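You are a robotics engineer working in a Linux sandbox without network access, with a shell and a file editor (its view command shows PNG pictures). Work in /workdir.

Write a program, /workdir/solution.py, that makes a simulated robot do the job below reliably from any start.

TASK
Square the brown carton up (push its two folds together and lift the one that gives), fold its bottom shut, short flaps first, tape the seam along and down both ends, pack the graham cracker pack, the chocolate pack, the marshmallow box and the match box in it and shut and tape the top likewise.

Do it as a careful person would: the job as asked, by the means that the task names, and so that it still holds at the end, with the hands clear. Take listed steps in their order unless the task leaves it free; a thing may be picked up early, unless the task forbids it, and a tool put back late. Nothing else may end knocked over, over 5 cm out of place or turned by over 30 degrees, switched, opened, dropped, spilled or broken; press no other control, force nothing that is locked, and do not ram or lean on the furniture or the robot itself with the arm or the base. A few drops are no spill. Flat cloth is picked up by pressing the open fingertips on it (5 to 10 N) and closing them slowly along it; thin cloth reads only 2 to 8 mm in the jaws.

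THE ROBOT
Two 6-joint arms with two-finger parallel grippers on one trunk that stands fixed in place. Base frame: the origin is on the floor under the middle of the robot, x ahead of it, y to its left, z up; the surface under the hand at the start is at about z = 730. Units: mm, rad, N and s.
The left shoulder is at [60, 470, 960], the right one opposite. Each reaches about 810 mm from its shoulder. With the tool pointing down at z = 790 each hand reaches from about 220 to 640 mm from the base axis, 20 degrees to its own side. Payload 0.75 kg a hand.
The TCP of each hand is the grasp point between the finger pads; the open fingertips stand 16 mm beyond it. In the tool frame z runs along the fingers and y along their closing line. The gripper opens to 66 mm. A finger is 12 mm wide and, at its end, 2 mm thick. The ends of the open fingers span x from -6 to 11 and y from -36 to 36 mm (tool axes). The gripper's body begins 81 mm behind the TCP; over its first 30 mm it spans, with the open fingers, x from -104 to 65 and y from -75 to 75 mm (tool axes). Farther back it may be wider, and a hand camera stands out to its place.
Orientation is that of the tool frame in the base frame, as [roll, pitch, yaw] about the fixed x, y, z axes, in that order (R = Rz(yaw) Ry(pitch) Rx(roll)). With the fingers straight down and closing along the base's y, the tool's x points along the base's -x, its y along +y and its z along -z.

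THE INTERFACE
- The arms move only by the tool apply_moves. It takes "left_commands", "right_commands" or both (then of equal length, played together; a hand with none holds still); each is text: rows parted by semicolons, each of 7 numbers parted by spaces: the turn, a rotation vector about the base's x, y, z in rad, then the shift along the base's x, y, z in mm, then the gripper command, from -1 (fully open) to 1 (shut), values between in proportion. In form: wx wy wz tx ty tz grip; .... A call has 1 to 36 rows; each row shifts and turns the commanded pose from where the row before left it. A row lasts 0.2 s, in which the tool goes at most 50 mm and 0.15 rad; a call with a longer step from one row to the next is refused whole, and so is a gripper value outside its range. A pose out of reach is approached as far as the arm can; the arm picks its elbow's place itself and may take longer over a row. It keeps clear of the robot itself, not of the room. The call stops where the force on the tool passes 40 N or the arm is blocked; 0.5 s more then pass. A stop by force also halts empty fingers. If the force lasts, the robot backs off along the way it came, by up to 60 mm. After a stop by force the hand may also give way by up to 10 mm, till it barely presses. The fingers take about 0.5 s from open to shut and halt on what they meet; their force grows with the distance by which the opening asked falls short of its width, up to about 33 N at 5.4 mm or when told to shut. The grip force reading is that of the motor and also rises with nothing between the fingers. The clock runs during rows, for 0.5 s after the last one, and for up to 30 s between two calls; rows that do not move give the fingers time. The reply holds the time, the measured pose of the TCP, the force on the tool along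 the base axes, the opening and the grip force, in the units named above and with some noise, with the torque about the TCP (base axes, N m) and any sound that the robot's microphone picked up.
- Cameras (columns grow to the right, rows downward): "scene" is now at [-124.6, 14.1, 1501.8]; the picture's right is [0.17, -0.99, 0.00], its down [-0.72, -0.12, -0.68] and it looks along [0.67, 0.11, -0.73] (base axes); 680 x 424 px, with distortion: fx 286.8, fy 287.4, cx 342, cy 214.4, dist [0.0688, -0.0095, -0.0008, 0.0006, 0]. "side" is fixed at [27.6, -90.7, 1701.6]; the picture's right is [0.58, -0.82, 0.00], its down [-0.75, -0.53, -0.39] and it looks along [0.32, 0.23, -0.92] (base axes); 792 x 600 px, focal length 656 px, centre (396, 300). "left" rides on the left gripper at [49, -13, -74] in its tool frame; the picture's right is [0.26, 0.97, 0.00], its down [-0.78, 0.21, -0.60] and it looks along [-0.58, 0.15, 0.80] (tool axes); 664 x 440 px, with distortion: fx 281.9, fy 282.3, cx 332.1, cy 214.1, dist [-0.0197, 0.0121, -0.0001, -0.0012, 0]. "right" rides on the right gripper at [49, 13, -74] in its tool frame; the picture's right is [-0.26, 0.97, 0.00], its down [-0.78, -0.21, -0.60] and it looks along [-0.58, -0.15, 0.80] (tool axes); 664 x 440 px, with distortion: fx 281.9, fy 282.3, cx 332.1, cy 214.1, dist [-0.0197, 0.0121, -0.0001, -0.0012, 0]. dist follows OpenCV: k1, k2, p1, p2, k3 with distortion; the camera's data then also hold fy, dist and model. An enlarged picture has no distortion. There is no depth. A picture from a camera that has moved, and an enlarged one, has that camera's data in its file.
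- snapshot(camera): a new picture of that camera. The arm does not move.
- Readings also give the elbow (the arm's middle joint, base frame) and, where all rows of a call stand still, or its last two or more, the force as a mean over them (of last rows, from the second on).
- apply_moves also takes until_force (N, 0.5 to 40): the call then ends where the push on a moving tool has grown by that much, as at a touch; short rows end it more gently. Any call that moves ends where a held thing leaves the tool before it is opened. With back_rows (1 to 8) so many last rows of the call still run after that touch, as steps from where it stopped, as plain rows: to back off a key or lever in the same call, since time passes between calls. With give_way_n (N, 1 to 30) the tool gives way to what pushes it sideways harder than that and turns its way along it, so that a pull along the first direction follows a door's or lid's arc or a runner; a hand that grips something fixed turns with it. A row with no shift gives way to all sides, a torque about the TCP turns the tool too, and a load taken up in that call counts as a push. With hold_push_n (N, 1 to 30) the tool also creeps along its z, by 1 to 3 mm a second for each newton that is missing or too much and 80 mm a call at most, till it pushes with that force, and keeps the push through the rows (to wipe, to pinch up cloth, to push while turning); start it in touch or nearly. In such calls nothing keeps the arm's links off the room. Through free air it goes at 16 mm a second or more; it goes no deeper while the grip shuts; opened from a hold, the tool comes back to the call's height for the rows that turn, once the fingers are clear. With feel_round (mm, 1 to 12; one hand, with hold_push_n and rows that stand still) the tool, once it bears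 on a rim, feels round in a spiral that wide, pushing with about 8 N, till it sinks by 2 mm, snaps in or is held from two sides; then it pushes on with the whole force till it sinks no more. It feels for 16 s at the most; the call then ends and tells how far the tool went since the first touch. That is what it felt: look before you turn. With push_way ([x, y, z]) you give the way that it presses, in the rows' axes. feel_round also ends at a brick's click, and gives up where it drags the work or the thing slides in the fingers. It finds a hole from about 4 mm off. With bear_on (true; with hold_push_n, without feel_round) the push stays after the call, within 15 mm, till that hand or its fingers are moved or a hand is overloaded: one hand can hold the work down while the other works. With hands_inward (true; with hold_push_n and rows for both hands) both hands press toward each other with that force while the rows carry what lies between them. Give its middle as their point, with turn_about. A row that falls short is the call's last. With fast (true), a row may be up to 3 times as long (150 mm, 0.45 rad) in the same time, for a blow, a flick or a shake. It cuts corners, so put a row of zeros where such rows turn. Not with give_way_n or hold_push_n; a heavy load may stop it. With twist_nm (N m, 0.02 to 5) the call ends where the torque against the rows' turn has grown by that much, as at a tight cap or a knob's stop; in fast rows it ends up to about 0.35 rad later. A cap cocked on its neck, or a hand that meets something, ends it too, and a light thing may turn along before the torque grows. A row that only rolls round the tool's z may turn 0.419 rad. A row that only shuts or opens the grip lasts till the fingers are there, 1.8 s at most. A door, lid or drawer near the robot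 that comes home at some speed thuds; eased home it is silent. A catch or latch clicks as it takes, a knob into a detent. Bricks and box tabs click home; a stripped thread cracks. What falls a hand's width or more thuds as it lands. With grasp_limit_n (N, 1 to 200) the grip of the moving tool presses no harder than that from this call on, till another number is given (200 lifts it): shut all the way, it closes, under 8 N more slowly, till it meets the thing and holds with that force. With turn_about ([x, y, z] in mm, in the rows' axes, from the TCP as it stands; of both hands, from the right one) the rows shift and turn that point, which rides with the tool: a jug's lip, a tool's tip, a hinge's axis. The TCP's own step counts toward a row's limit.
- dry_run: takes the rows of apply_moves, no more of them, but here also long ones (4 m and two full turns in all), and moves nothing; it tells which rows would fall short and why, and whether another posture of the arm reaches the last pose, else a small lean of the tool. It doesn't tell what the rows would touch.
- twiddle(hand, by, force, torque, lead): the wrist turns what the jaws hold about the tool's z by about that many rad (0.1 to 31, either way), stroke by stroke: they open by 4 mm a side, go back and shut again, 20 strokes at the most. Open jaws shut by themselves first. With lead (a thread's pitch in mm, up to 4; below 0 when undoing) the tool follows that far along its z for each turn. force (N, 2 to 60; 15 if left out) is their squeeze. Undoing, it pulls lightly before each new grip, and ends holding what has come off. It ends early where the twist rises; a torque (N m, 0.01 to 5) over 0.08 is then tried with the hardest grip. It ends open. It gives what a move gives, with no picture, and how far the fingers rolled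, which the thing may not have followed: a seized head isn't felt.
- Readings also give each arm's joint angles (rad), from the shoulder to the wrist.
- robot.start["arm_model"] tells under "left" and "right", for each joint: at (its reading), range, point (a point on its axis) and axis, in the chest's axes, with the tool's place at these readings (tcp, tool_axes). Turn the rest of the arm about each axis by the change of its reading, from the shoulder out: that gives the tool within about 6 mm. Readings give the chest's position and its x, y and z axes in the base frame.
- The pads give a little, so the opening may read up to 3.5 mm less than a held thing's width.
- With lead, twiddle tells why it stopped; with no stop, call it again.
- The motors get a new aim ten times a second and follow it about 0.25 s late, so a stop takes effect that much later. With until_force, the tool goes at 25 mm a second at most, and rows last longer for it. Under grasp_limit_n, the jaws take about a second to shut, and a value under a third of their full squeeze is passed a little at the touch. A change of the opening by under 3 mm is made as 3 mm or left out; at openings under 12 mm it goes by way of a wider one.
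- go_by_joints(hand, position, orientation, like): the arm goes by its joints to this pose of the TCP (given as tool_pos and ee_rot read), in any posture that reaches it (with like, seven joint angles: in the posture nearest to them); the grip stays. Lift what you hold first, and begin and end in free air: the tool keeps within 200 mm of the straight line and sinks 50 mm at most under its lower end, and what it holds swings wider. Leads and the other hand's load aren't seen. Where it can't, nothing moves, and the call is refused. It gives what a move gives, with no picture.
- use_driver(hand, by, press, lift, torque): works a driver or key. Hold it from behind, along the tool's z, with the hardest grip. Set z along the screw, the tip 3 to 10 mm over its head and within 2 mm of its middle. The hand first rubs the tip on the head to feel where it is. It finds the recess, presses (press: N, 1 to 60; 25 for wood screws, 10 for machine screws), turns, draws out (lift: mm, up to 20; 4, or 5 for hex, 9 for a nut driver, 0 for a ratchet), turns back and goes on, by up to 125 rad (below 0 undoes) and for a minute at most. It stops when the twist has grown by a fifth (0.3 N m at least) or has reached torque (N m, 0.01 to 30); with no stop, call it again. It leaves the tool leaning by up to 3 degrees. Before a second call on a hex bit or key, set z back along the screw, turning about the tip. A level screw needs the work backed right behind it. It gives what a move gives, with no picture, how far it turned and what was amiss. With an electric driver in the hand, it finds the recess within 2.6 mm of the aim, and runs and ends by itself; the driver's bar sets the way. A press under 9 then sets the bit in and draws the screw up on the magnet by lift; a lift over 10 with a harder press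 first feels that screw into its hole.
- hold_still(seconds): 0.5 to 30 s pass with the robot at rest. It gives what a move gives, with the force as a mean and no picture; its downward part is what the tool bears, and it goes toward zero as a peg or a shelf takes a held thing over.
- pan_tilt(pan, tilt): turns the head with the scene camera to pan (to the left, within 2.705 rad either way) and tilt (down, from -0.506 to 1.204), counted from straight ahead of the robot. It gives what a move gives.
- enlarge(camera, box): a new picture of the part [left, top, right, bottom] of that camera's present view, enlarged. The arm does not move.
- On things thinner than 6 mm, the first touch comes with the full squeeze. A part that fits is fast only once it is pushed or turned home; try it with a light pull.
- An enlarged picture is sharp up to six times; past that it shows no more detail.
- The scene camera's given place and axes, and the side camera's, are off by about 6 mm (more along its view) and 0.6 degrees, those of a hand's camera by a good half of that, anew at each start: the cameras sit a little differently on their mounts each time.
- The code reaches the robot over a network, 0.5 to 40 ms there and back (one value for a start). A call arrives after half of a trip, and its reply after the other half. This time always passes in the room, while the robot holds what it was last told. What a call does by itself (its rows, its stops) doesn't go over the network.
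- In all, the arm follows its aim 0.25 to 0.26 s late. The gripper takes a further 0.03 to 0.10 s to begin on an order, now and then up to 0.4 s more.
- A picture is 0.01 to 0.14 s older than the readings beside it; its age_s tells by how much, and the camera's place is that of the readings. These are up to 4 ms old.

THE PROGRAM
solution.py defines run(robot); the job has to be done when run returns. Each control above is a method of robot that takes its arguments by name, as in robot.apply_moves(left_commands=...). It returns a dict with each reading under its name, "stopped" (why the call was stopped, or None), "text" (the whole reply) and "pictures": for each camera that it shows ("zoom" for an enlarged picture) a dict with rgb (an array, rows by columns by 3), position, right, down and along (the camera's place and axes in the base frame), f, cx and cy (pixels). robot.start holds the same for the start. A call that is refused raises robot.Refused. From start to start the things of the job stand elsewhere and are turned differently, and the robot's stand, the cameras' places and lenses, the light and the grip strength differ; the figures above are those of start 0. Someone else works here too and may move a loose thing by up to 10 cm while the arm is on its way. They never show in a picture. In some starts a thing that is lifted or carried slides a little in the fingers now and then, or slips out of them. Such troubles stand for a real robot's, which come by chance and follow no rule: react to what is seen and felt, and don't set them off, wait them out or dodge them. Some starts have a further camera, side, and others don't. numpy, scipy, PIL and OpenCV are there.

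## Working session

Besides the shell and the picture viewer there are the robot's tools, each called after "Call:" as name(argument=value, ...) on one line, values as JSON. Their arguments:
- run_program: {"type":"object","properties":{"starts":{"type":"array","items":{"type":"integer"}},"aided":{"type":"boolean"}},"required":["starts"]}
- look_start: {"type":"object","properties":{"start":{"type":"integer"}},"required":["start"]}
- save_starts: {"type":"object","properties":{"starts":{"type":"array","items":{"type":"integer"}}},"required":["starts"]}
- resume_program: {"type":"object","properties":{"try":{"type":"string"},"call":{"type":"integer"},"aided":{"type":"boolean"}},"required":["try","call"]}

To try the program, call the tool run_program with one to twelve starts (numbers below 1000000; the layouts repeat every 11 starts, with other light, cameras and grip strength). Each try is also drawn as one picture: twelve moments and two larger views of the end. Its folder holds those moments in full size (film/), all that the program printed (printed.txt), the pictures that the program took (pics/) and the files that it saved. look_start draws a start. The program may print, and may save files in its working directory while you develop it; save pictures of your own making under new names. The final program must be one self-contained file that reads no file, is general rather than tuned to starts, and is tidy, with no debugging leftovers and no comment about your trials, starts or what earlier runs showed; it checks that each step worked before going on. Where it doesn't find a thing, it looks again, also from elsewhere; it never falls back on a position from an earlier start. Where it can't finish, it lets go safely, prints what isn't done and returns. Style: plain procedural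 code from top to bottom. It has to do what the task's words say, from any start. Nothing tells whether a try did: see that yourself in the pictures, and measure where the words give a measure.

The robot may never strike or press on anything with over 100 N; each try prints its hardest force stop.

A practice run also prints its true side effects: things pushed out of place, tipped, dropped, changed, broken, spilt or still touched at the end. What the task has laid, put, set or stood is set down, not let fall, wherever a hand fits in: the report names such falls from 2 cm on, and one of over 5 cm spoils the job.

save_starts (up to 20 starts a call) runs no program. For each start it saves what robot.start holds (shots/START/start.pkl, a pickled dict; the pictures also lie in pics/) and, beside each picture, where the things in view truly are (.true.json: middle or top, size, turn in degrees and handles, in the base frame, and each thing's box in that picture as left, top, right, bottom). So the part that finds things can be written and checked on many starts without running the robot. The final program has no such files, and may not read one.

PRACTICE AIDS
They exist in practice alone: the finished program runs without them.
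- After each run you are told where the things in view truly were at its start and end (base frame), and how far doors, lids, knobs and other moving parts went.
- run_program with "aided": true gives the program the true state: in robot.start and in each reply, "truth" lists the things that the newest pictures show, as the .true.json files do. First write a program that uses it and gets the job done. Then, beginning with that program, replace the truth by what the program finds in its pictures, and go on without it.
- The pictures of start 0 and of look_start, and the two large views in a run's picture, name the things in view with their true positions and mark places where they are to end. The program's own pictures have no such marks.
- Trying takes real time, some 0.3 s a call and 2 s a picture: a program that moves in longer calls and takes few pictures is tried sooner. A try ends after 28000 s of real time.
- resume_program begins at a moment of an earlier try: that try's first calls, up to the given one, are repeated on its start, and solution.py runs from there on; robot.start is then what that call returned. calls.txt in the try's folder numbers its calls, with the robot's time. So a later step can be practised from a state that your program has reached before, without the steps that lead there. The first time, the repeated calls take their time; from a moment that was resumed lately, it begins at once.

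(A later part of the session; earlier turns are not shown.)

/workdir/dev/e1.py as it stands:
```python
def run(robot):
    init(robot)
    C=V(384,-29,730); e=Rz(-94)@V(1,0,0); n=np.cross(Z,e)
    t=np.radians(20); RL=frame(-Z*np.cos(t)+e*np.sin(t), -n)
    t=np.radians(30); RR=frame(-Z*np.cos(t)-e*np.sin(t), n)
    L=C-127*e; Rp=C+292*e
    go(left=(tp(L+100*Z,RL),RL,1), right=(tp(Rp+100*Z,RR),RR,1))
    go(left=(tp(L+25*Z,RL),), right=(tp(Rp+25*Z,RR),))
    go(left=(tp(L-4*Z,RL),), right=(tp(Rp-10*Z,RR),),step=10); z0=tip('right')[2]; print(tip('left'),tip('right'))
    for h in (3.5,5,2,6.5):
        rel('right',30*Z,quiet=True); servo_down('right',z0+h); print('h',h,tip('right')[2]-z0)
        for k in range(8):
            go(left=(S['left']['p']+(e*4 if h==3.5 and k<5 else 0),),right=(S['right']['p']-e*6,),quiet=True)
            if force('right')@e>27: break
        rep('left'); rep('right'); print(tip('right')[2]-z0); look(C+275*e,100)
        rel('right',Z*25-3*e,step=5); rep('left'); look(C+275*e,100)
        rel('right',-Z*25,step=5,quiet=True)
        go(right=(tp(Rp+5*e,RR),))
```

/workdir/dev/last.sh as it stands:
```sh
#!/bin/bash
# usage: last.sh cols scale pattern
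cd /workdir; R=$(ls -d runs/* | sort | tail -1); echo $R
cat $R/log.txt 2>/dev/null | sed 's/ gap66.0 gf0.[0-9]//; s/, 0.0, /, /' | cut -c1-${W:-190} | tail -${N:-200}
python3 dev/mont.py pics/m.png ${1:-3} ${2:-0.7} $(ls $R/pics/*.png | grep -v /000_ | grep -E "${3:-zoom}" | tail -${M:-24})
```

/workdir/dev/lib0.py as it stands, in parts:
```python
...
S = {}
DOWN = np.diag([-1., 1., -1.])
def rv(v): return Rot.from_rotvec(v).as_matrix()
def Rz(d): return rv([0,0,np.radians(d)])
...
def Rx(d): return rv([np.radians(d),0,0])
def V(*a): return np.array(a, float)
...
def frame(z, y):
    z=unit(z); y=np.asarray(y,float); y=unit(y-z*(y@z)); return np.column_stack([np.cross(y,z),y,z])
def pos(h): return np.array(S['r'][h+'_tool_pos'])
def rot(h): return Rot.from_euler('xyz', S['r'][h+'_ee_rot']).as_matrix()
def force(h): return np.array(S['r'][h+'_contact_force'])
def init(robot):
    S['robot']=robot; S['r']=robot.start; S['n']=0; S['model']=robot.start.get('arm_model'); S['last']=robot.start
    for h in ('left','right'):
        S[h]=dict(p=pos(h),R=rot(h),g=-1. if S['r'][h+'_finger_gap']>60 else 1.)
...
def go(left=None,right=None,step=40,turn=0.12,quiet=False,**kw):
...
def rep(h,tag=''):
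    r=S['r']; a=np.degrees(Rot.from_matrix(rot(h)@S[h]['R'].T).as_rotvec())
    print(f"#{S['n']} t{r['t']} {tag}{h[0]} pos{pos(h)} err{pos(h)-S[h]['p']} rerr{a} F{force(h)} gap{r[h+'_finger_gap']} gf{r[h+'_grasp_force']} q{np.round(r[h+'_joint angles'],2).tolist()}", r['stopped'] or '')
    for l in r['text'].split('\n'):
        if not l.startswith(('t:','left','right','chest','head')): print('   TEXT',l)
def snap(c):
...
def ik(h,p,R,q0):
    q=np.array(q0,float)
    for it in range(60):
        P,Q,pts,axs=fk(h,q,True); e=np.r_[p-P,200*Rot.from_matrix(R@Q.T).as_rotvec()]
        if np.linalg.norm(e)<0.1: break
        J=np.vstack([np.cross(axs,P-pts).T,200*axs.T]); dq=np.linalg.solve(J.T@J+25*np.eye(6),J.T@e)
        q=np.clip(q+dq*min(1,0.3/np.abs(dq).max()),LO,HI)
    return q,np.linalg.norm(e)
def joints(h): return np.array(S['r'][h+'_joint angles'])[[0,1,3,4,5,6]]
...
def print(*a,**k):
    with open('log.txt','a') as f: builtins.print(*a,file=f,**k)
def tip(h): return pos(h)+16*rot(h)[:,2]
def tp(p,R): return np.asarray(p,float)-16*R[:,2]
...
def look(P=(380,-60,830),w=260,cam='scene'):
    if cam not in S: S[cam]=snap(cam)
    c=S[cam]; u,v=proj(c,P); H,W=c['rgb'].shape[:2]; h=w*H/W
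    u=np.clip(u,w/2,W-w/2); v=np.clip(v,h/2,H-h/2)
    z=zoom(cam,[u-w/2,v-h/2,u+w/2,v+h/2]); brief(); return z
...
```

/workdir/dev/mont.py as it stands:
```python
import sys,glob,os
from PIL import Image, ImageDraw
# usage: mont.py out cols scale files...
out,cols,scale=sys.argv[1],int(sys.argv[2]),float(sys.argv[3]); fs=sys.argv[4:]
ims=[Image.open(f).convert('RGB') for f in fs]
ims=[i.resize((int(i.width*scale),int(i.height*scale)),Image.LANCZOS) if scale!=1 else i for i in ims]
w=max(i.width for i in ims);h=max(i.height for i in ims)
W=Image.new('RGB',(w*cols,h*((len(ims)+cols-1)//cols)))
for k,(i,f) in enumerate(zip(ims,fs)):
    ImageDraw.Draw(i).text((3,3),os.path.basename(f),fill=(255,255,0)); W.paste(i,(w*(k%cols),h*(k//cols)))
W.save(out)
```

Call:
run_program(starts=[0], aided=true)

```text
start 0: the program ran to its end; ended at 61 s after 77 calls; force stops 1, the hardest at 40 N; side effects: campfire box left is still touched; picture: runs/009_start0/film.png
truly, at the start (base frame, mm): brown carton middle [384.0, -29.0, 732.0], turned -94.0 degrees; graham cracker pack middle [295.0, 337.0, 750.0], turned -72.0 degrees; brown carton inside top [340.0, -26.0, 813.0], turned -94.0 degrees; chocolate pack middle [383.0, 172.0, 743.0], turned -79.0 degrees; marshmallow box middle [476.0, 308.0, 751.0], turned -150.0 degrees; match box middle [539.0, 140.0, 743.0], turned 140.0 degrees; brown carton back wall middle [373.0, -188.0, 741.0], turned to 178.0 degrees (shut 90.0, open 0.0); brown carton back top flap middle [464.0, -195.0, 741.0], turned to 0.0 degrees (shut 90.0, open 0.0); brown carton left wall middle [386.0, 6.0, 738.0], turned to 2.0 degrees (shut 90.0, open 0.0); brown carton front top flap middle [475.0, -35.0, 732.0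], turned to 0.0 degrees (shut 90.0, open 0.0); brown carton left top flap middle [474.0, 0.0, 738.0], turned to 0.0 degrees (shut 90.0, open 0.0); brown carton back bottom flap middle [282.0, -182.0, 741.0], turned to 0.0 degrees (shut 90.0, open 0.0); brown carton front bottom flap middle [293.0, -23.0, 732.0], turned to 0.0 degrees (shut 90.0, open 0.0); brown carton left bottom flap middle [299.0, 12.0, 738.0], turned to 0.0 degrees (shut 90.0, open 0.0); leaflet middle [728.0, -8.0, 863.0], turned -90.0 degrees; red tape gun middle [476.0, -451.0, 759.0], turned 14.0 degrees
truly, at the end (base frame, mm): brown carton middle [391.0, 1.0, 732.0], turned -94.0 degrees; graham cracker pack middle [295.0, 337.0, 750.0], turned -72.0 degrees; brown carton inside top [346.0, 4.0, 813.0], turned -94.0 degrees; chocolate pack middle [389.0, 182.0, 743.0], turned -86.0 degrees; marshmallow box middle [476.0, 308.0, 751.0], turned -150.0 degrees; match box middle [539.0, 140.0, 743.0], turned 140.0 degrees; brown carton left wall middle [393.0, 36.0, 738.0], turned to 2.0 degrees (shut 90.0, open 0.0); brown carton left bottom flap middle [306.0, 42.0, 738.0], turned to 0.0 degrees (shut 90.0, open 0.0); brown carton left top flap middle [480.0, 30.0, 738.0], turned to 0.0 degrees (shut 90.0, open 0.0); brown carton front bottom flap middle [300.0, 7.0, 732.0], turned to 0.0 degrees (shut 90.0, open 0.0); brown carton front top flap middle [482.0, -6.0, 732.0], turned to 0.0 degrees (shut 90.0, open 0.0); brown carton right wall middle [377.0, -194.0, 735.0], turned to 2.0 degrees (shut 90.0, open 0.0); brown carton right bottom flap middle [290.0, -188.0, 735.0], turned to -0.0 degrees (shut 90.0, open 0.0); red tape gun middle [476.0, -451.0, 759.0], turned 14.0 degrees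; brown carton back wall middle [379.0, -159.0, 741.0], turned to 178.0 degrees (shut 90.0, open 0.0); brown carton back bottom flap middle [288.0, -152.0, 741.0], turned to 0.0 degrees (shut 90.0, open 0.0)
truly, parts that move: brown carton back wall turns from 90 (shut) to 0 (open) degrees: 178 at the start, 178 to 178 on the way, 178 at the end; brown carton back top flap turns from 90 (shut) to 0 (open) degrees: 0 at the start, 0 to 0 on the way, 0 at the end; brown carton left wall turns from 90 (shut) to 0 (open) degrees: 2 at the start, 2 to 2.1 on the way, 2 at the end; brown carton front top flap turns from 90 (shut) to 0 (open) degrees: 0 at the start, 0 to 0 on the way, 0 at the end; brown carton left top flap turns from 90 (shut) to 0 (open) degrees: 0 at the start, 0 to 0 on the way, 0 at the end; brown carton back bottom flap turns from 90 (shut) to 0 (open) degrees: 0 at the start, 0 to 0 on the way, 0 at the end; brown carton front bottom flap turns from 90 (shut) to 0 (open) degrees: 0 at the start, 0 to 0 on the way, 0 at the end; brown carton left bottom flap turns from 90 (shut) to 0 (open) degrees: 0 at the start, 0 to 0 on the way, 0 at the end
```

```bash
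cd /workdir; W=120 dev/last.sh 4 0.6
```

```text
runs/009_start0
#1 t3.6 l pos[390.1 109.5 844.1] err[-3.1  6.4 -0.9] rerr[ 1.9  0.3 -0.1] F[-3.6  4.   1. ] gap0.0 gf25.9 q[0.73, 0.5, 1
#1 t3.6 r pos[ 361.2 -327.3  845.5] err[-1.9  1.   1.6] rerr[-1.6  0.7  0.2] F[ 4.5  0.2 -2. ] gap0.0 gf25.3 q[0.16, 0.1
#2 t4.5 l pos[392.8 105.7 774.8] err[-0.4  2.6  4.8] rerr[ 1.4 -0.2  0. ] F[ 1.5 -1.   1.2] gap0.0 gf26.3 q[0.73, 0.64, 
#2 t4.5 r pos[ 364.1 -327.6  780.2] err[ 1.   0.7 11.3] rerr[-1.2 -0.9  0. ] F[ 0.9 -1.2  1.2] gap0.0 gf25.4 q[0.16, 0.3
#3 t5.8 l pos[396.2  95.4 765.5] err[ 3.  -7.7 24.5] rerr[-0.7 -1.7  0.5] F[-2.8 -1.2 19.8] gap0.0 gf26.3 q[0.74, 0.67, 
#3 t5.8 r pos[ 360.5 -328.1  747.4] err[-2.6  0.2 13.5] rerr[-1.  -0.6  0.2] F[-15.   -7.4  24.5] gap0.0 gf25.8 q[0.15, 
[396.3  89.7 750.5] [ 361.2 -320.4  733.4]
h 3.5 3.8762061480704233
#16 t15.5 l pos[397.4  92.3 756.8] err[0.6 0.5 0.4] rerr[ 0.1 -0.1 -0.1] F[-1.7  3.1  7. ] gap0.0 gf25.4 q[0.75, 0.71, 1
   TEXT stops so far: 1, the hardest at 40 N
#16 t15.5 r pos[ 365.8 -312.1  747.1] err[  1.1 -10.9  -0.2] rerr[-0.6  0.  -0.9] F[ -5.7 -16.   11.2] gap0.2 gf1.2 q[0.
   TEXT stops so far: 1, the hardest at 40 N
-0.5490463268173471
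   T C[386.0, -27.0, 733.0] yaw-94.0 tilt1 lw=2 lbf=0 ltf=0 rbf=-0 bw=178 fbf=0 ftf=0 bbf=0 btf=0 gun[476.0, -451.0, 759
#19 t17.3 r pos[ 364.  -307.9  761.5] err[ -0.9  -9.7 -10.8] rerr[-1.2  0.9 -0.9] F[ 1.4 -9.1 -3.6] gap0.0 gf0.0 q[0.24,
   TEXT stops so far: 1, the hardest at 40 N
#19 t17.3 l pos[399.5  94.6 756.9] err[2.7 2.8 0.5] rerr[ 0.2 -0.2  0.2] F[-2.1  6.7  5.5] gap0.0 gf25.7 q[0.74, 0.71, 1
   TEXT stops so far: 1, the hardest at 40 N
   T C[387.0, -23.0, 737.0] yaw-95.0 tilt3 lw=2 lbf=0 ltf=0 rbf=-0 bw=178 fbf=0 ftf=0 bbf=0 btf=0 gun[476.0, -451.0, 759
#22 t19.5 r pos[ 367.8 -330.2  747.5] err[5.1 3.1 3.6] rerr[ 0.  -1.1 -0. ] F[1.4 3.4 2.8] gap0.0 gf0.1 q[0.16, 0.46, 2.
   TEXT stops so far: 1, the hardest at 40 N
h 5 4.755800718534374
#35 t28.9 l pos[402.   96.6 757.9] err[5.2 4.8 1.5] rerr[ 0.3 -0.4  0.3] F[0.3 6.2 7.8] gap0.0 gf25.9 q[0.74, 0.71, 1.6,
   TEXT stops so far: 1, the hardest at 40 N
#35 t28.9 r pos[ 370.2 -296.3  750.6] err[  4.1 -10.9   2.3] rerr[-0.5 -0.7 -1.1] F[ -4.7 -13.3   8.3] gap0.0 gf0.2 q[0.
   TEXT stops so far: 1, the hardest at 40 N
2.9755902667227474
   T C[392.0, -10.0, 732.0] yaw-94.0 tilt0 lw=2 lbf=0 ltf=0 rbf=-0 bw=178 fbf=0 ftf=0 bbf=0 btf=0 gun[476.0, -451.0, 759
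#37 t30.6 r pos[ 365.9 -292.6  762.1] err[ -0.4 -10.2 -11.2] rerr[-1.3  0.8 -0.9] F[ 1.8 -8.1 -4.8] gap0.0 gf0.1 q[0.29,
   TEXT stops so far: 1, the hardest at 40 N
#37 t30.6 l pos[402.   96.5 758.2] err[5.2 4.7 1.8] rerr[ 0.1 -0.4  0.3] F[1.  7.  7.3] gap0.0 gf25.9 q[0.74, 0.71, 1.6,
   TEXT stops so far: 1, the hardest at 40 N
   T C[391.0, -7.0, 735.0] yaw-95.0 tilt2 lw=2 lbf=0 ltf=0 rbf=-0 bw=178 fbf=0 ftf=0 bbf=0 btf=0 gun[476.0, -451.0, 759.
#40 t33.1 r pos[ 368.5 -329.2  747.7] err[5.8 4.1 3.8] rerr[ 0.1 -0.9  0.1] F[1.3 5.  2.6] gap0.0 gf0.1 q[0.16, 0.46, 2.
   TEXT stops so far: 1, the hardest at 40 N
h 2 1.8562699322644676
#54 t43.1 l pos[398.8  92.8 758.5] err[2.  1.  2.1] rerr[-0.  -0.4  0. ] F[0.2 1.8 3.1] gap0.0 gf25.4 q[0.74, 0.71, 1.6,
   TEXT stops so far: 1, the hardest at 40 N
#54 t43.1 r pos[ 366.1 -290.3  747.2] err[ 0.  -4.9  2.2] rerr[-0.1 -0.3 -0.2] F[-3.9 -5.8  5.2] gap0.0 gf0.3 q[0.29, 0.
   TEXT stops so far: 1, the hardest at 40 N
-0.38205534954488485
   T C[390.0, -4.0, 732.0] yaw-94.0 tilt0 lw=2 lbf=0 ltf=0 bw=178 fbf=0 ftf=0 bbf=0 btf=0 gun[476.0, -451.0, 759.0] yaw1
#56 t44.9 r pos[ 364.8 -289.6  760. ] err[ -1.5  -7.2 -10. ] rerr[-1.1  0.8 -0.7] F[ 2.7 -5.  -4.4] gap0.0 gf0.0 q[0.3, 
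   TEXT stops so far: 1, the hardest at 40 N
#56 t44.9 l pos[399.1  93.  758.8] err[2.3 1.2 2.4] rerr[-0.  -0.4  0. ] F[-0.7  4.6 10. ] gap0.0 gf25.9 q[0.74, 0.7, 1.
   TEXT stops so far: 1, the hardest at 40 N
   T C[390.0, -4.0, 736.0] yaw-94.0 tilt2 lw=2 lbf=0 ltf=0 rbf=-0 bw=178 fbf=0 ftf=0 bbf=0 btf=0 gun[476.0, -451.0, 759.
#59 t47.3 r pos[ 364.6 -320.7  747.5] err[ 1.9 12.6  3.6] rerr[ 0.9 -0.4  0.7] F[1.7 9.8 7.2] gap0.2 gf1.0 q[0.18, 0.46,
   TEXT stops so far: 1, the hardest at 40 N
h 6.5 6.75580071853426
#72 t56.8 l pos[398.2  91.9 758.6] err[1.4 0.1 2.2] rerr[-0.  -0.4 -0.1] F[0.9 0.9 2.3] gap0.0 gf25.7 q[0.75, 0.7, 1.6, 
   TEXT stops so far: 1, the hardest at 40 N
#72 t56.8 r pos[ 364.7 -286.6  752.6] err[-1.4 -1.2  2.4] rerr[-0.  -0.4  0.2] F[-2.5 -1.4  2.5] gap0.0 gf0.1 q[0.3, 0.4
   TEXT stops so far: 1, the hardest at 40 N
5.0253679850090975
   T C[391.0, 1.0, 732.0] yaw-94.0 tilt0 lw=2 lbf=0 ltf=0 fbf=0 bw=178 ftf=0 bbf=0 btf=0 gun[476.0, -451.0, 759.0] yaw14
#74 t58.5 r pos[ 362.  -285.5  766.2] err[-4.3 -3.1 -9. ] rerr[-0.8  1.  -0.3] F[ 0.1 -0.2 -3.6] gap0.0 gf0.1 q[0.31, 0.
   TEXT stops so far: 1, the hardest at 40 N
#74 t58.5 l pos[398.2  91.8 758.5] err[1.4 0.  2.1] rerr[-0.  -0.4 -0.1] F[0.2 1.3 4.2] gap0.0 gf25.6 q[0.75, 0.71, 1.6,
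   TEXT stops so far: 1, the hardest at 40 N
   T C[391.0, 1.0, 732.0] yaw-94.0 tilt0 lw=2 lbf=0 ltf=0 fbf=0 ftf=0 bw=178 bbf=0 btf=0 gun[476.0, -451.0, 759.0] yaw14
#77 t61.0 r pos[ 367.9 -330.2  748.4] err[5.2 3.1 4.5] rerr[-0.1 -1.2 -0.1] F[0.4 1.2 1.1] gap0.0 gf0.0 q[0.16, 0.45, 2.
   TEXT stops so far: 1, the hardest at 40 N
```

View /workdir/pics/m.png

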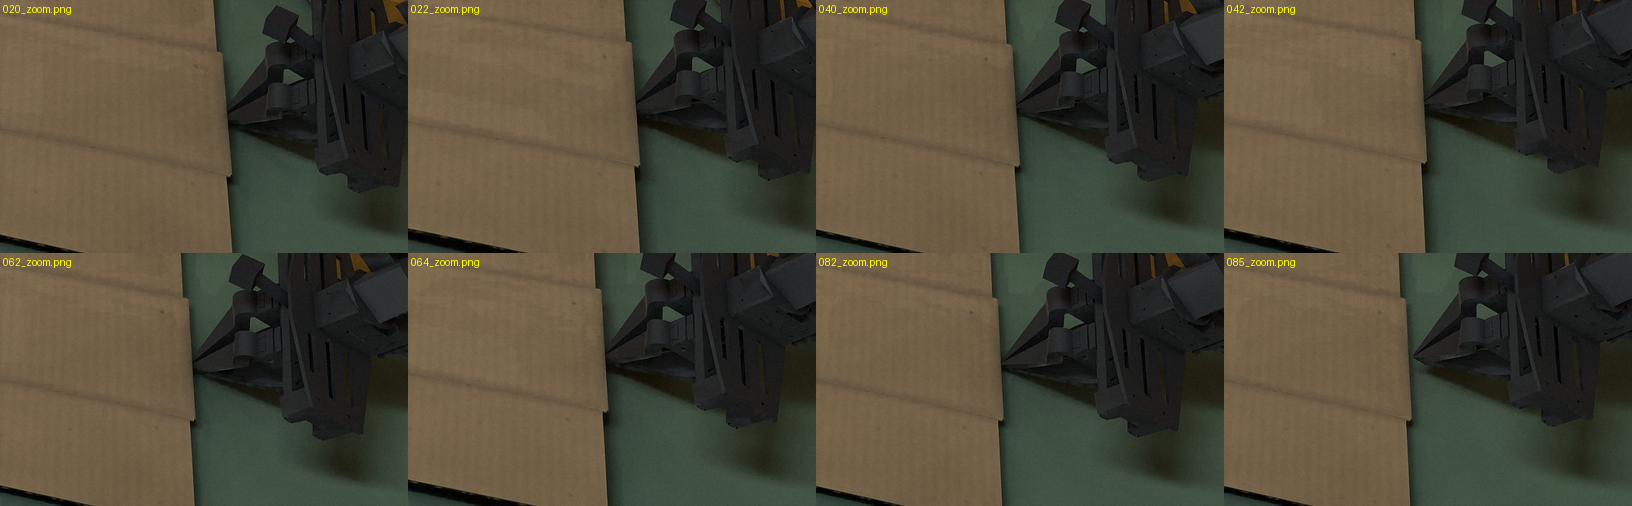

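```bash
cd /workdir; sed -i "s/'chest','head'))/'chest','head','stops so','stopped'))/" dev/lib0.py; sed -i 's/C=V(384,-29,730); e=Rz(-94)/C=V(338,14,730); e=Rz(-93)/; s/L=C-127\*e/L=C-122*e/' dev/e1.py; cat dev/lib0.py dev/e1.py > solution.py;  sed -i 's/ gap66.0 gf0.\[0-9\]\/\//  *gap[0-9.]* gf[0-9.]*\/\//' dev/last.sh; cat dev/last.sh
```

```text
#!/bin/bash
# usage: last.sh cols scale pattern
cd /workdir; R=$(ls -d runs/* | sort | tail -1); echo $R
cat $R/log.txt 2>/dev/null | sed 's/  *gap[0-9.]* gf[0-9.]*//; s/, 0.0, /, /' | cut -c1-${W:-190} | tail -${N:-200}
python3 dev/mont.py pics/m.png ${1:-3} ${2:-0.7} $(ls $R/pics/*.png | grep -v /000_ | grep -E "${3:-zoom}" | tail -${M:-24})
```

Call:
run_program(starts=[9], aided=true)

```text
start 9: the program ran to its end; ended at 64 s after 78 calls; force stops 5, the hardest at 42 N; side effects: campfire box is still touched; campfire box left is still touched; picture: runs/010_start9/film.png
truly, at the start (base frame, mm): brown carton middle [338.0, 14.0, 732.0], turned -93.0 degrees; graham cracker pack middle [296.0, 313.0, 750.0], turned 79.0 degrees; brown carton inside top [294.0, 17.0, 813.0], turned -93.0 degrees; chocolate pack middle [377.0, 244.0, 743.0], turned -89.0 degrees; marshmallow box middle [545.0, 270.0, 751.0], turned -63.0 degrees; match box middle [540.0, 73.0, 743.0], turned 76.0 degrees; brown carton left bottom flap middle [253.0, 54.0, 738.0], turned to 0.0 degrees (shut 90.0, open 0.0); brown carton front bottom flap middle [247.0, 19.0, 732.0], turned to 0.0 degrees (shut 90.0, open 0.0); brown carton left wall middle [340.0, 49.0, 738.0], turned to 2.0 degrees (shut 90.0, open 0.0); brown carton back wall middle [329.0, -146.0, 741.0], turned to 178.0 degrees (shut 90.0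, open 0.0); brown carton back bottom flap middle [238.0, -140.0, 741.0], turned to 0.0 degrees (shut 90.0, open 0.0); brown carton left top flap middle [428.0, 44.0, 738.0], turned to 0.0 degrees (shut 90.0, open 0.0); brown carton front top flap middle [430.0, 9.0, 732.0], turned to 0.0 degrees (shut 90.0, open 0.0); brown carton back top flap middle [420.0, -151.0, 741.0], turned to 0.0 degrees (shut 90.0, open 0.0)
truly, at the end (base frame, mm): brown carton middle [357.0, 31.0, 732.0], turned -94.0 degrees; graham cracker pack middle [296.0, 313.0, 750.0], turned 79.0 degrees; brown carton inside top [312.0, 34.0, 813.0], turned -94.0 degrees; chocolate pack middle [377.0, 244.0, 743.0], turned -89.0 degrees; marshmallow box middle [545.0, 270.0, 751.0], turned -63.0 degrees; match box middle [540.0, 73.0, 743.0], turned 76.0 degrees; brown carton left wall middle [359.0, 66.0, 738.0], turned to 2.0 degrees (shut 90.0, open 0.0); brown carton right wall middle [344.0, -164.0, 735.0], turned to 2.0 degrees (shut 90.0, open 0.0); brown carton left bottom flap middle [272.0, 71.0, 738.0], turned to 0.0 degrees (shut 90.0, open 0.0); brown carton left top flap middle [446.0, 60.0, 738.0], turned to 0.0 degrees (shut 90.0, open 0.0); brown carton right bottom flap middle [257.0, -158.0, 735.0], turned to -0.0 degrees (shut 90.0, open 0.0); brown carton back wall middle [346.0, -129.0, 741.0], turned to 178.0 degrees (shut 90.0, open 0.0); brown carton front bottom flap middle [266.0, 37.0, 732.0], turned to 0.0 degrees (shut 90.0, open 0.0); brown carton right top flap middle [431.0, -170.0, 735.0], turned to -0.0 degrees (shut 90.0, open 0.0); brown carton front top flap middle [448.0, 25.0, 732.0], turned to 0.0 degrees (shut 90.0, open 0.0); brown carton back bottom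 flap middle [255.0, -123.0, 741.0], turned to 0.0 degrees (shut 90.0, open 0.0)
truly, parts that move: brown carton left bottom flap turns from 90 (shut) to 0 (open) degrees: 0 at the start, 0 to 0 on the way, 0 at the end; brown carton front bottom flap turns from 90 (shut) to 0 (open) degrees: 0 at the start, 0 to 0 on the way, 0 at the end; brown carton left wall turns from 90 (shut) to 0 (open) degrees: 2 at the start, 2 to 4.1 on the way, 2 at the end; brown carton back wall turns from 90 (shut) to 0 (open) degrees: 178 at the start, 175.9 to 178 on the way, 178 at the end; brown carton back bottom flap turns from 90 (shut) to 0 (open) degrees: 0 at the start, 0 to 0 on the way, 0 at the end; brown carton left top flap turns from 90 (shut) to 0 (open) degrees: 0 at the start, 0 to 0 on the way, 0 at the end; brown carton front top flap turns from 90 (shut) to 0 (open) degrees: 0 at the start, 0 to 0 on the way, 0 at the end; brown carton back top flap turns from 90 (shut) to 0 (open) degrees: 0 at the start, 0 to 0 on the way, 0 at the end
```

```bash
cd /workdir; W=100 dev/last.sh 4 0.6
```

```text
runs/010_start9
#1 t3.6 l pos[344.1 143.  848.1] err[-0.6  1.7  3.1] rerr[ 1.3 -0.2  0. ] F[0.1 1.1 2.1] q[0.74, 0.3
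#1 t3.6 r pos[ 322.  -284.6  856.8] err[-0.3  1.  12.9] rerr[-0.8 -1.2 -0.1] F[1.2 0.3 2.7] q[0.34, 
#2 t4.5 l pos[343.7 142.3 775.8] err[-1.   1.   5.8] rerr[ 1.2 -0.2 -0.1] F[ 0.6 -0.1  1.6] q[0.74, 
#2 t4.5 r pos[ 323.3 -285.2  783. ] err[ 1.   0.4 14.1] rerr[-0.7 -1.3 -0.1] F[1.7 0.7 2.1] q[0.33, 
#3 t5.8 l pos[342.4 143.1 747.6] err[-2.3  1.8  6.6] rerr[ 1.2  0.  -0. ] F[-3.8  5.9  9.4] q[0.74, 
#3 t5.8 r pos[ 319.1 -286.9  745. ] err[-3.2 -1.3 11.1] rerr[-0.8 -0.7 -0.2] F[-5.8 -3.7  9.7] q[0.3
[342.1 138.  732.5] [ 319.7 -279.1  731. ]
h 3.5 3.8995924734670098
#17 t16.8 l pos[347.8 138.  748.1] err[0.1 0.1 0. ] rerr[0. 0. 0.] F[0.6 1.4 0.1] q[0.75, 0.59, 1.9,
#17 t16.8 r pos[ 326.8 -274.9  745.3] err[-0.2 -5.9 -0.3] rerr[-0.1  0.1 -0.6] F[ -1.8 -11.8  12.5] 
0.04387083972824257
   T C[344.0, 11.0, 734.0] yaw-93.0 tilt1 lw=2.1 lbf=0 bw=177.9 ltf=0 bbf=0 fbf=0 ftf=0 btf=-0 gun[5
#20 t18.6 r pos[ 324.1 -273.6  759.7] err[ -3.1  -7.6 -10.9] rerr[-1.1  1.2 -0.7] F[ 2.5 -6.7 -4.9] 
#20 t18.6 l pos[347.9 138.3 748.1] err[0.2 0.4 0. ] rerr[-0.  -0.1  0. ] F[-0.5  3.2  4.6] q[0.75, 0
   T C[343.0, 12.0, 738.0] yaw-93.0 tilt3 lw=2.1 lbf=0 bw=177.9 ltf=0 bbf=0 fbf=0 ftf=0 btf=-0 gun[5
#23 t21.0 r pos[ 322.7 -284.6  745.2] err[0.7 6.  1.3] rerr[ 0.6 -0.2  0.2] F[4.5 7.5 2.3] q[0.36, 0
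h 5 5.2107150997162535
#37 t31.6 l pos[351.6 143.  747.8] err[ 0.4  0.9 -0.1] rerr[ 0.1 -0.2 -0. ] F[-1.7  5.   6.4] q[0.74
#37 t31.6 r pos[ 323.1 -270.5  745.5] err[ -0.3 -11.1   0.2] rerr[-0.6  0.3 -1.5] F[ -9.6 -21.5  18.
0.06981617462918166
   T C[347.0, 16.0, 733.0] yaw-93.0 tilt0 lw=2 lbf=0 bw=178 ltf=0 bbf=0 fbf=0 ftf=0 btf=0 gun[511.0,
#39 t33.4 r pos[ 320.7 -268.7  758. ] err[ -2.9 -12.3 -12.3] rerr[-1.7  1.5 -1.4] F[  1.  -12.2  -5.
#39 t33.4 l pos[352.4 144.  747.9] err[1.2 1.9 0. ] rerr[ 0.2 -0.1  0. ] F[-1.8  6.4  7.8] q[0.73, 0
   T C[347.0, 17.0, 736.0] yaw-94.0 tilt2 lw=2 lbf=0 ltf=0 bw=178 bbf=0 fbf=0 ftf=0 btf=0 gun[511.0,
#42 t35.7 r pos[ 323.7 -284.2  745.5] err[1.7 6.4 1.6] rerr[0.4 0.2 0. ] F[2.4 6.6 1.4] q[0.37, 0.42
h 2 2.3920915666842575
#55 t45.6 l pos[355.  146.9 747.7] err[ 0.7  0.7 -0.1] rerr[ 0.1 -0.   0. ] F[-1.2  5.3  4.7] q[0.72
#55 t45.6 r pos[ 324.7 -266.8  745.6] err[ -0.3 -11.   -0.1] rerr[-0.3  0.3 -1.2] F[ -9.2 -20.9  19.
0.1494403026578084
   T C[351.0, 20.0, 732.0] yaw-93.0 tilt0 lw=2 lbf=0 ltf=0 bw=178 bbf=0 fbf=0 ftf=0 btf=0 gun[511.0,
#57 t47.4 r pos[ 321.1 -265.   758.4] err[ -4.1 -12.2 -12.3] rerr[-1.5  1.5 -1.2] F[  0.9 -10.4  -4.
#57 t47.4 l pos[355.3 147.6 747.9] err[1.  1.4 0.1] rerr[0.1 0.1 0.1] F[-1.3  5.2  6.2] q[0.72, 0.59
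   T C[351.0, 21.0, 736.0] yaw-93.0 tilt2 lw=2 lbf=0 ltf=0 bw=178 bbf=0 fbf=0 ftf=0 btf=0 gun[511.0,
#60 t49.7 r pos[ 323.7 -281.9  745.6] err[1.7 8.7 1.7] rerr[ 0.9 -0.1  0.3] F[3.3 8.3 0.8] q[0.38, 0
h 6.5 6.156648158061557
#73 t59.2 l pos[360.1 153.4 747.8] err[5.8 7.2 0. ] rerr[ 0.4 -0.1  0.4] F[ 1.  13.7 11.3] q[0.71, 0
#73 t59.2 r pos[ 327.  -260.   749.1] err[  2.5 -17.4   1.7] rerr[-0.8 -0.1 -1.9] F[ -9.4 -31.4  20.
3.603537863823476
   T C[355.0, 27.0, 732.0] yaw-94.0 tilt0 lw=2 lbf=0 ltf=0 bw=178 bbf=0 fbf=0 ftf=0 btf=0 gun[511.0,
#75 t61.0 r pos[ 321.6 -258.4  755.9] err[ -3.1 -18.7 -16.5] rerr[-2.3  1.9 -1.6] F[ -0.4 -19.2  -3.
#75 t61.0 l pos[360.2 153.7 747.9] err[5.9 7.5 0.1] rerr[ 0.4 -0.1  0.4] F[ 1.1 12.3  7.4] q[0.7, 0.
   T C[353.0, 28.0, 732.0] yaw-94.0 tilt0 lw=4.1 lbf=0 ltf=0 bw=175.9 bbf=0 fbf=0 ftf=0 btf=0 gun[51
#78 t63.6 r pos[ 323.4 -282.7  745.6] err[1.4 7.9 1.7] rerr[ 0.6 -0.1  0.8] F[3.  6.6 0.2] q[0.4, 0.
```

```bash
cd /workdir
cat >> dev/lib0.py <<'EOF'
def G(gap): return 1-2*gap/66
def near(h,p,z,y):
    best=None
    for s in (1,-1):
        R=frame(z,s*np.asarray(y)); q,e=ik(h,p,R,joints(h)); c=abs(q[5]-joints(h)[5])+e
        if best is None or c<best[0]: best=(c,R)
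    return best[1]
def tilted(d,t): return -Z*np.cos(np.radians(t))+d*np.sin(np.radians(t))
EOF
cat > dev/e1.py <<'EOF'
def run(robot):
    init(robot)
    C=V(338,14,730); e=Rz(-93)@V(1,0,0); n=np.cross(Z,e)
    RL=frame(tilted(e,28),-e); RR=frame(tilted(-e,28),-e)
    L=C-124*e; Rp=C+298*e
    go(left=(tp(L+100*Z,RL),RL,G(3)), right=(tp(Rp+100*Z,RR),RR,G(17)))
    go(left=(tp(L+25*Z,RL),), right=(tp(Rp+25*Z,RR),))
    go(left=(tp(L-3*Z,RL),), right=(tp(Rp-5*Z,RR),),step=10); print(tip('left'),tip('right'))
    for k in range(10):
        go(left=(S['left']['p']+(e*3 if k<6 else 0),),right=(S['right']['p']-e*5,))
        if force('right')@e>22: break
    look(C+275*e,100)
    H=C+115*e+3.5*Z; F0=H+160*e+5.6*Z; c0=S['right']['p'].copy()
    for th in (6,12,20,30,45,60,75,90):
        a=np.radians(th); P=H+(160*np.cos(a))*e+160*np.sin(a)*Z
        go(right=(c0+P-F0+e*min(10,th/3),),step=10); print(tip('right')-P); look(C+80*e+60*Z,220)
EOF
cat dev/lib0.py dev/e1.py > solution.py
```

```text
(no output)
```

Call:
run_program(starts=[9], aided=true)

```text
start 9: the program ran to its end; ended at 16 s after 23 calls; force stops 0; side effects: none; picture: runs/011_start9/film.png
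truly, at the start (base frame, mm): brown carton middle [338.0, 14.0, 732.0], turned -93.0 degrees; graham cracker pack middle [296.0, 313.0, 750.0], turned 79.0 degrees; brown carton inside top [294.0, 17.0, 813.0], turned -93.0 degrees; chocolate pack middle [377.0, 244.0, 743.0], turned -89.0 degrees; marshmallow box middle [545.0, 270.0, 751.0], turned -63.0 degrees; match box middle [540.0, 73.0, 743.0], turned 76.0 degrees; brown carton left bottom flap middle [253.0, 54.0, 738.0], turned to 0.0 degrees (shut 90.0, open 0.0); brown carton front bottom flap middle [247.0, 19.0, 732.0], turned to 0.0 degrees (shut 90.0, open 0.0); brown carton left wall middle [340.0, 49.0, 738.0], turned to 2.0 degrees (shut 90.0, open 0.0); brown carton back wall middle [329.0, -146.0, 741.0], turned to 178.0 degrees (shut 90.0, open 0.0); brown carton back bottom flap middle [238.0, -140.0, 741.0], turned to 0.0 degrees (shut 90.0, open 0.0); brown carton left top flap middle [428.0, 44.0, 738.0], turned to 0.0 degrees (shut 90.0, open 0.0); brown carton front top flap middle [430.0, 9.0, 732.0], turned to 0.0 degrees (shut 90.0, open 0.0); brown carton back top flap middle [420.0, -151.0, 741.0], turned to 0.0 degrees (shut 90.0, open 0.0)
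truly, at the end (base frame, mm): brown carton middle [338.0, 14.0, 732.0], turned -93.0 degrees; graham cracker pack middle [296.0, 313.0, 750.0], turned 79.0 degrees; brown carton inside top [294.0, 17.0, 813.0], turned -93.0 degrees; chocolate pack middle [377.0, 244.0, 743.0], turned -89.0 degrees; marshmallow box middle [545.0, 270.0, 751.0], turned -63.0 degrees; match box middle [540.0, 73.0, 743.0], turned 76.0 degrees; brown carton left wall middle [340.0, 49.0, 738.0], turned to 2.0 degrees (shut 90.0, open 0.0); brown carton left bottom flap middle [253.0, 54.0, 738.0], turned to 0.0 degrees (shut 90.0, open 0.0); brown carton left top flap middle [428.0, 44.0, 738.0], turned to 0.0 degrees (shut 90.0, open 0.0); brown carton back wall middle [329.0, -146.0, 741.0], turned to 178.0 degrees (shut 90.0, open 0.0); brown carton front bottom flap middle [247.0, 19.0, 732.0], turned to 0.0 degrees (shut 90.0, open 0.0); brown carton front top flap middle [430.0, 9.0, 732.0], turned to 0.0 degrees (shut 90.0, open 0.0); brown carton back bottom flap middle [238.0, -140.0, 741.0], turned to 0.0 degrees (shut 90.0, open 0.0); brown carton back top flap middle [420.0, -151.0, 741.0], turned to 0.0 degrees (shut 90.0, open 0.0); leaflet middle [708.0, -164.0, 863.0], turned -90.0 degrees; red tape gun middle [511.0, -470.0, 759.0], turned 7.0 degrees
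truly, parts that move: brown carton left bottom flap turns from 90 (shut) to 0 (open) degrees: 0 at the start, 0 to 0 on the way, 0 at the end; brown carton front bottom flap turns from 90 (shut) to 0 (open) degrees: 0 at the start, 0 to 0 on the way, 0 at the end; brown carton left wall turns from 90 (shut) to 0 (open) degrees: 2 at the start, 2 to 2 on the way, 2 at the end; brown carton back wall turns from 90 (shut) to 0 (open) degrees: 178 at the start, 178 to 178 on the way, 178 at the end; brown carton back bottom flap turns from 90 (shut) to 0 (open) degrees: 0 at the start, 0 to 0 on the way, 0 at the end; brown carton left top flap turns from 90 (shut) to 0 (open) degrees: 0 at the start, 0 to 0 on the way, 0 at the end; brown carton front top flap turns from 90 (shut) to 0 (open) degrees: 0 at the start, 0 to 0 on the way, 0 at the end; brown carton back top flap turns from 90 (shut) to 0 (open) degrees: 0 at the start, 0 to 0 on the way, 0 at the end
```

```bash
cd /workdir; W=100 dev/last.sh 3 0.7
```

```text
runs/011_start9
#1 t2.4 l pos[344.5 146.7 847.8] err[-0.4  1.4  3.7] rerr[ 0.1 -0.8  0.8] F[0.8 0.5 2.4] q[0.68, 0.3
#1 t2.4 r pos[ 322.2 -290.3  857. ] err[ 0.2  0.8 12.9] rerr[ 0.9 -0.6  0.2] F[1.3 0.1 2.5] q[0.31, 
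#2 t3.3 l pos[343.1 145.9 774.9] err[-1.8  0.6  5.8] rerr[-0.3 -0.9 -0.2] F[ 0.5 -0.2  1.5] q[0.68, 
#2 t3.3 r pos[ 323.5 -291.4  783.1] err[ 1.5 -0.3 14. ] rerr[ 1.4 -0.8  0.2] F[1.8 0.7 2.1] q[0.3, 0
#3 t4.5 l pos[340.7 148.  746.8] err[-4.2  2.7  5.7] rerr[-0.  -0.3  0.1] F[-5.6  6.7  9.8] q[0.68, 
#3 t4.5 r pos[ 320.2 -292.4  749.6] err[-1.8 -1.3 10.5] rerr[ 1.3 -0.4 -0.1] F[-0.6  0.4  1.3] q[0.3
[340.4 140.5 732.7] [ 320.7 -284.6  735.6]
#4 t5.2 l pos[341.6 146.9 746.8] err[-3.1  4.6  5.7] rerr[-0.1 -0.3  0.4] F[-6.9  8.5 10.5] q[0.68, 
#4 t5.2 r pos[ 320.2 -292.   749.1] err[-2.1 -5.9 10. ] rerr[ 1.2 -0.1 -0.6] F[-3.3 -8.9 15.2] q[0.3
#5 t5.9 l pos[342.9 145.4 746.6] err[-1.7  6.1  5.5] rerr[-0.2 -0.3  0.5] F[-6.7 10.9 13.2] q[0.68, 
#5 t5.9 r pos[ 320.5 -291.7  749. ] err[ -2.  -10.6   9.9] rerr[ 1.  -0.  -1.2] F[-10.3 -21.7  26.4]
   T C[338.0, 14.0, 732.0] yaw-93.0 tilt0 lw=2 lbf=0 ltf=0 bw=178 fbf=0 ftf=0 bbf=0 btf=0 gun[511.0,
#8 t6.9 r pos[ 314.  -287.8  749.4] err[-8.5 -5.6 -0.9] rerr[ 0.2  1.4 -0.6] F[-1.  -0.8 -4. ] q[0.3
[ -9.5 -20.5 -14.9]
   T C[338.0, 14.0, 732.0] yaw-93.0 tilt0 lw=2 lbf=0 ltf=0 bw=178 fbf=0 ftf=0 bbf=0 btf=0 gun[511.0,
#10 t7.9 r pos[ 316.5 -286.2  766.2] err[-6.  -4.6 -0.6] rerr[ 0.5  0.9 -0.6] F[ 2.2  0.5 -3.4] q[0.
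[ -7.1 -21.5 -14.6]
   T C[338.0, 14.0, 732.0] yaw-93.0 tilt0 lw=2 lbf=0 ltf=0 bw=178 fbf=0 ftf=0 bbf=0 btf=0 gun[511.0,
#12 t9.1 r pos[ 315.4 -283.3  787.9] err[-7.3 -5.2 -0.4] rerr[ 0.4  1.2 -0.5] F[ 0.2  0.3 -4.5] q[0.
[ -8.6 -24.7 -14.4]
   T C[338.0, 14.0, 732.0] yaw-93.0 tilt0 lw=2 lbf=0 ltf=0 bw=178 fbf=0 ftf=0 bbf=0 btf=0 gun[511.0,
#14 t10.2 r pos[ 314.4 -275.4  812.1] err[-8.7 -5.7 -1.4] rerr[ 0.2  1.5 -0.5] F[-0.7  0.  -4.4] q[0
[-10.2 -28.6 -15.5]
   T C[338.0, 14.0, 732.0] yaw-93.0 tilt0 lw=2 lbf=0 ltf=0 bw=178 fbf=0 ftf=0 bbf=0 btf=0 gun[511.0,
#16 t11.8 r pos[ 317.5 -250.1  843.5] err[-7.  -5.8 -3.2] rerr[ 0.1  1.5 -0.5] F[ 0.1 -0.5 -4.3] q[0
[ -8.5 -28.8 -17.3]
   T C[338.0, 14.0, 732.0] yaw-93.0 tilt0 lw=2 lbf=0 ltf=0 bw=178 fbf=0 ftf=0 bbf=0 btf=0 gun[511.0,
#18 t13.3 r pos[ 320.  -217.   867.3] err[-6.2 -5.8 -4.8] rerr[-0.1  1.4 -0.5] F[ 0.9 -0.7 -3.7] q[0
[ -7.7 -28.8 -18.9]
   T C[338.0, 14.0, 732.0] yaw-93.0 tilt0 lw=2 lbf=0 ltf=0 bw=178 fbf=0 ftf=0 bbf=0 btf=0 gun[511.0,
#20 t14.9 r pos[ 324.5 -177.2  893.7] err[-3.7 -4.5  5.6] rerr[ 0.7 -0.  -0.5] F[-3.  -2.5 -0.6] q[0
[ -4.8 -27.3  -8.4]
   T C[338.0, 14.0, 732.0] yaw-93.0 tilt0 lw=2 lbf=0 ltf=0 bw=178 fbf=0 ftf=0 bbf=0 btf=0 gun[511.0,
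#22 t16.5 r pos[ 327.1 -136.5  899. ] err[-3.3 -5.2  5.5] rerr[ 0.7 -0.  -0.4] F[-4.5 -4.  -0.2] q[0
[ -4.4 -28.   -8.5]
   T C[338.0, 14.0, 732.0] yaw-93.0 tilt0 lw=2 lbf=0 ltf=0 bw=178 fbf=0 ftf=0 bbf=0 btf=0 gun[511.0,
```

View /workdir/pics/m.png

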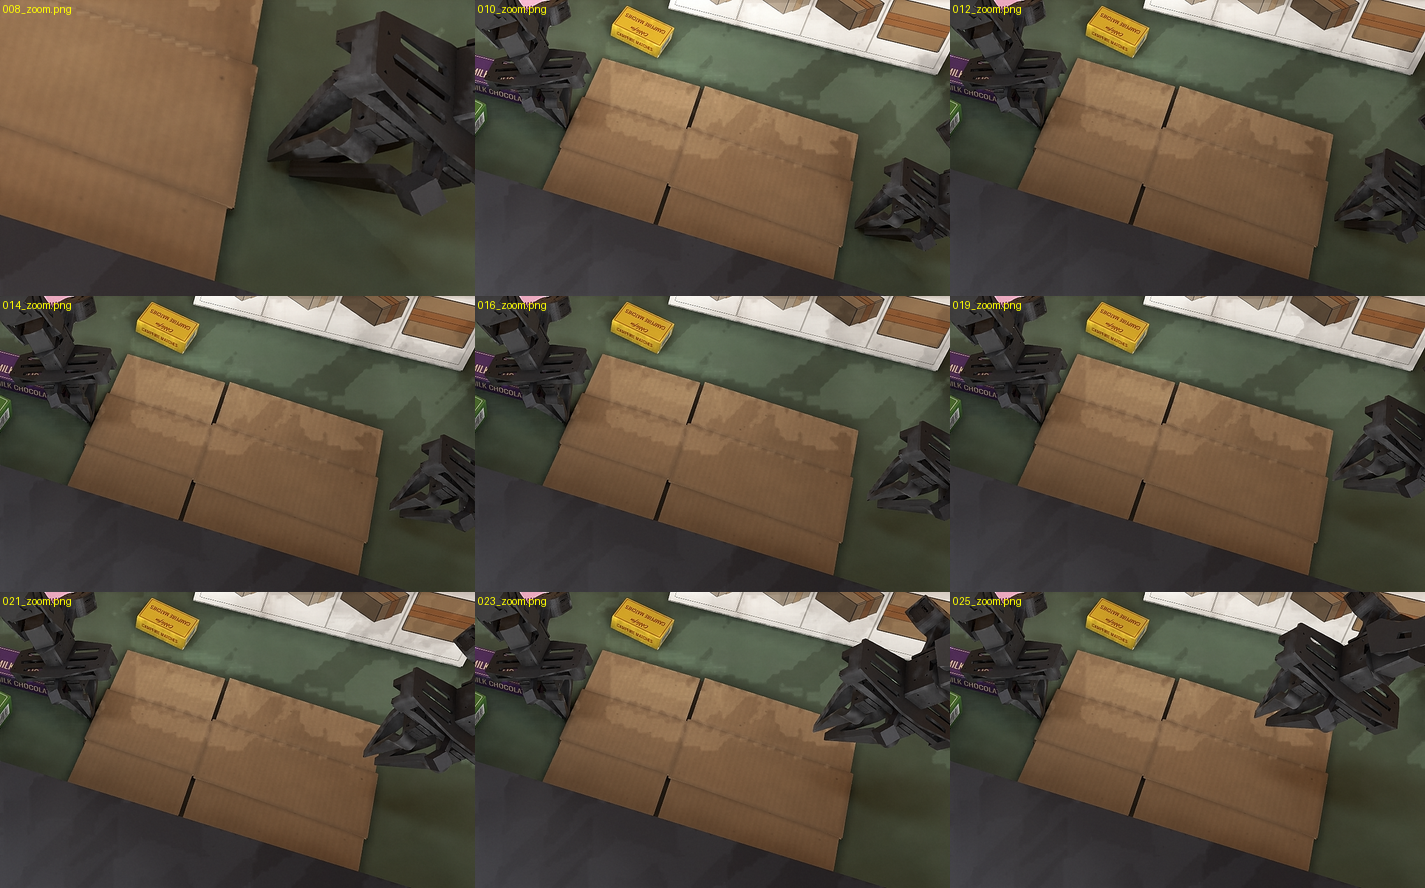

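```bash
cd /workdir
cat > dev/e1.py <<'EOF'
def run(robot):
    init(robot); rng=np.random.default_rng(0); D=[]
    qc={h:joints(h) for h in('left','right')}
    for base in ((380,150,860,0),(450,80,900,25),(330,330,860,-10),(400,100,1050,60)):
        for k in range(30):
            w={}
            for h,s in (('left',1),('right',-1)):
                P=V(base[0],base[1]*s+s*60,base[2]); R=Rx(-s*base[3])@DOWN
                if k%10==0: w[h]=(P+rng.normal(size=3)*15,rv(rng.normal(size=3)*.1)@R)
                elif k%10 in (1,6): w[h]=(None,)
                else:
                    sc=(2,6,15)[k%3]; w[h]=(S[h]['p']+rng.normal(size=3)*sc,rv(rng.normal(size=3)*sc/300)@S[h]['R'])
            r=go(**w,quiet=True)
            for h in w:
                qm,_=ik(h,pos(h),rot(h),joints(h)); q,e=ik(h,S[h]['p'],S[h]['R'],joints(h))
                D.append((h,q,qm,joints(h),force(h),np.array(r[h+'_ft_torque']),e,r['stopped']))
    pickle.dump((D,S['model']),open('ident.pkl','wb'))
EOF
cat dev/lib0.py dev/e1.py > solution.py
```

```text
(no output)
```

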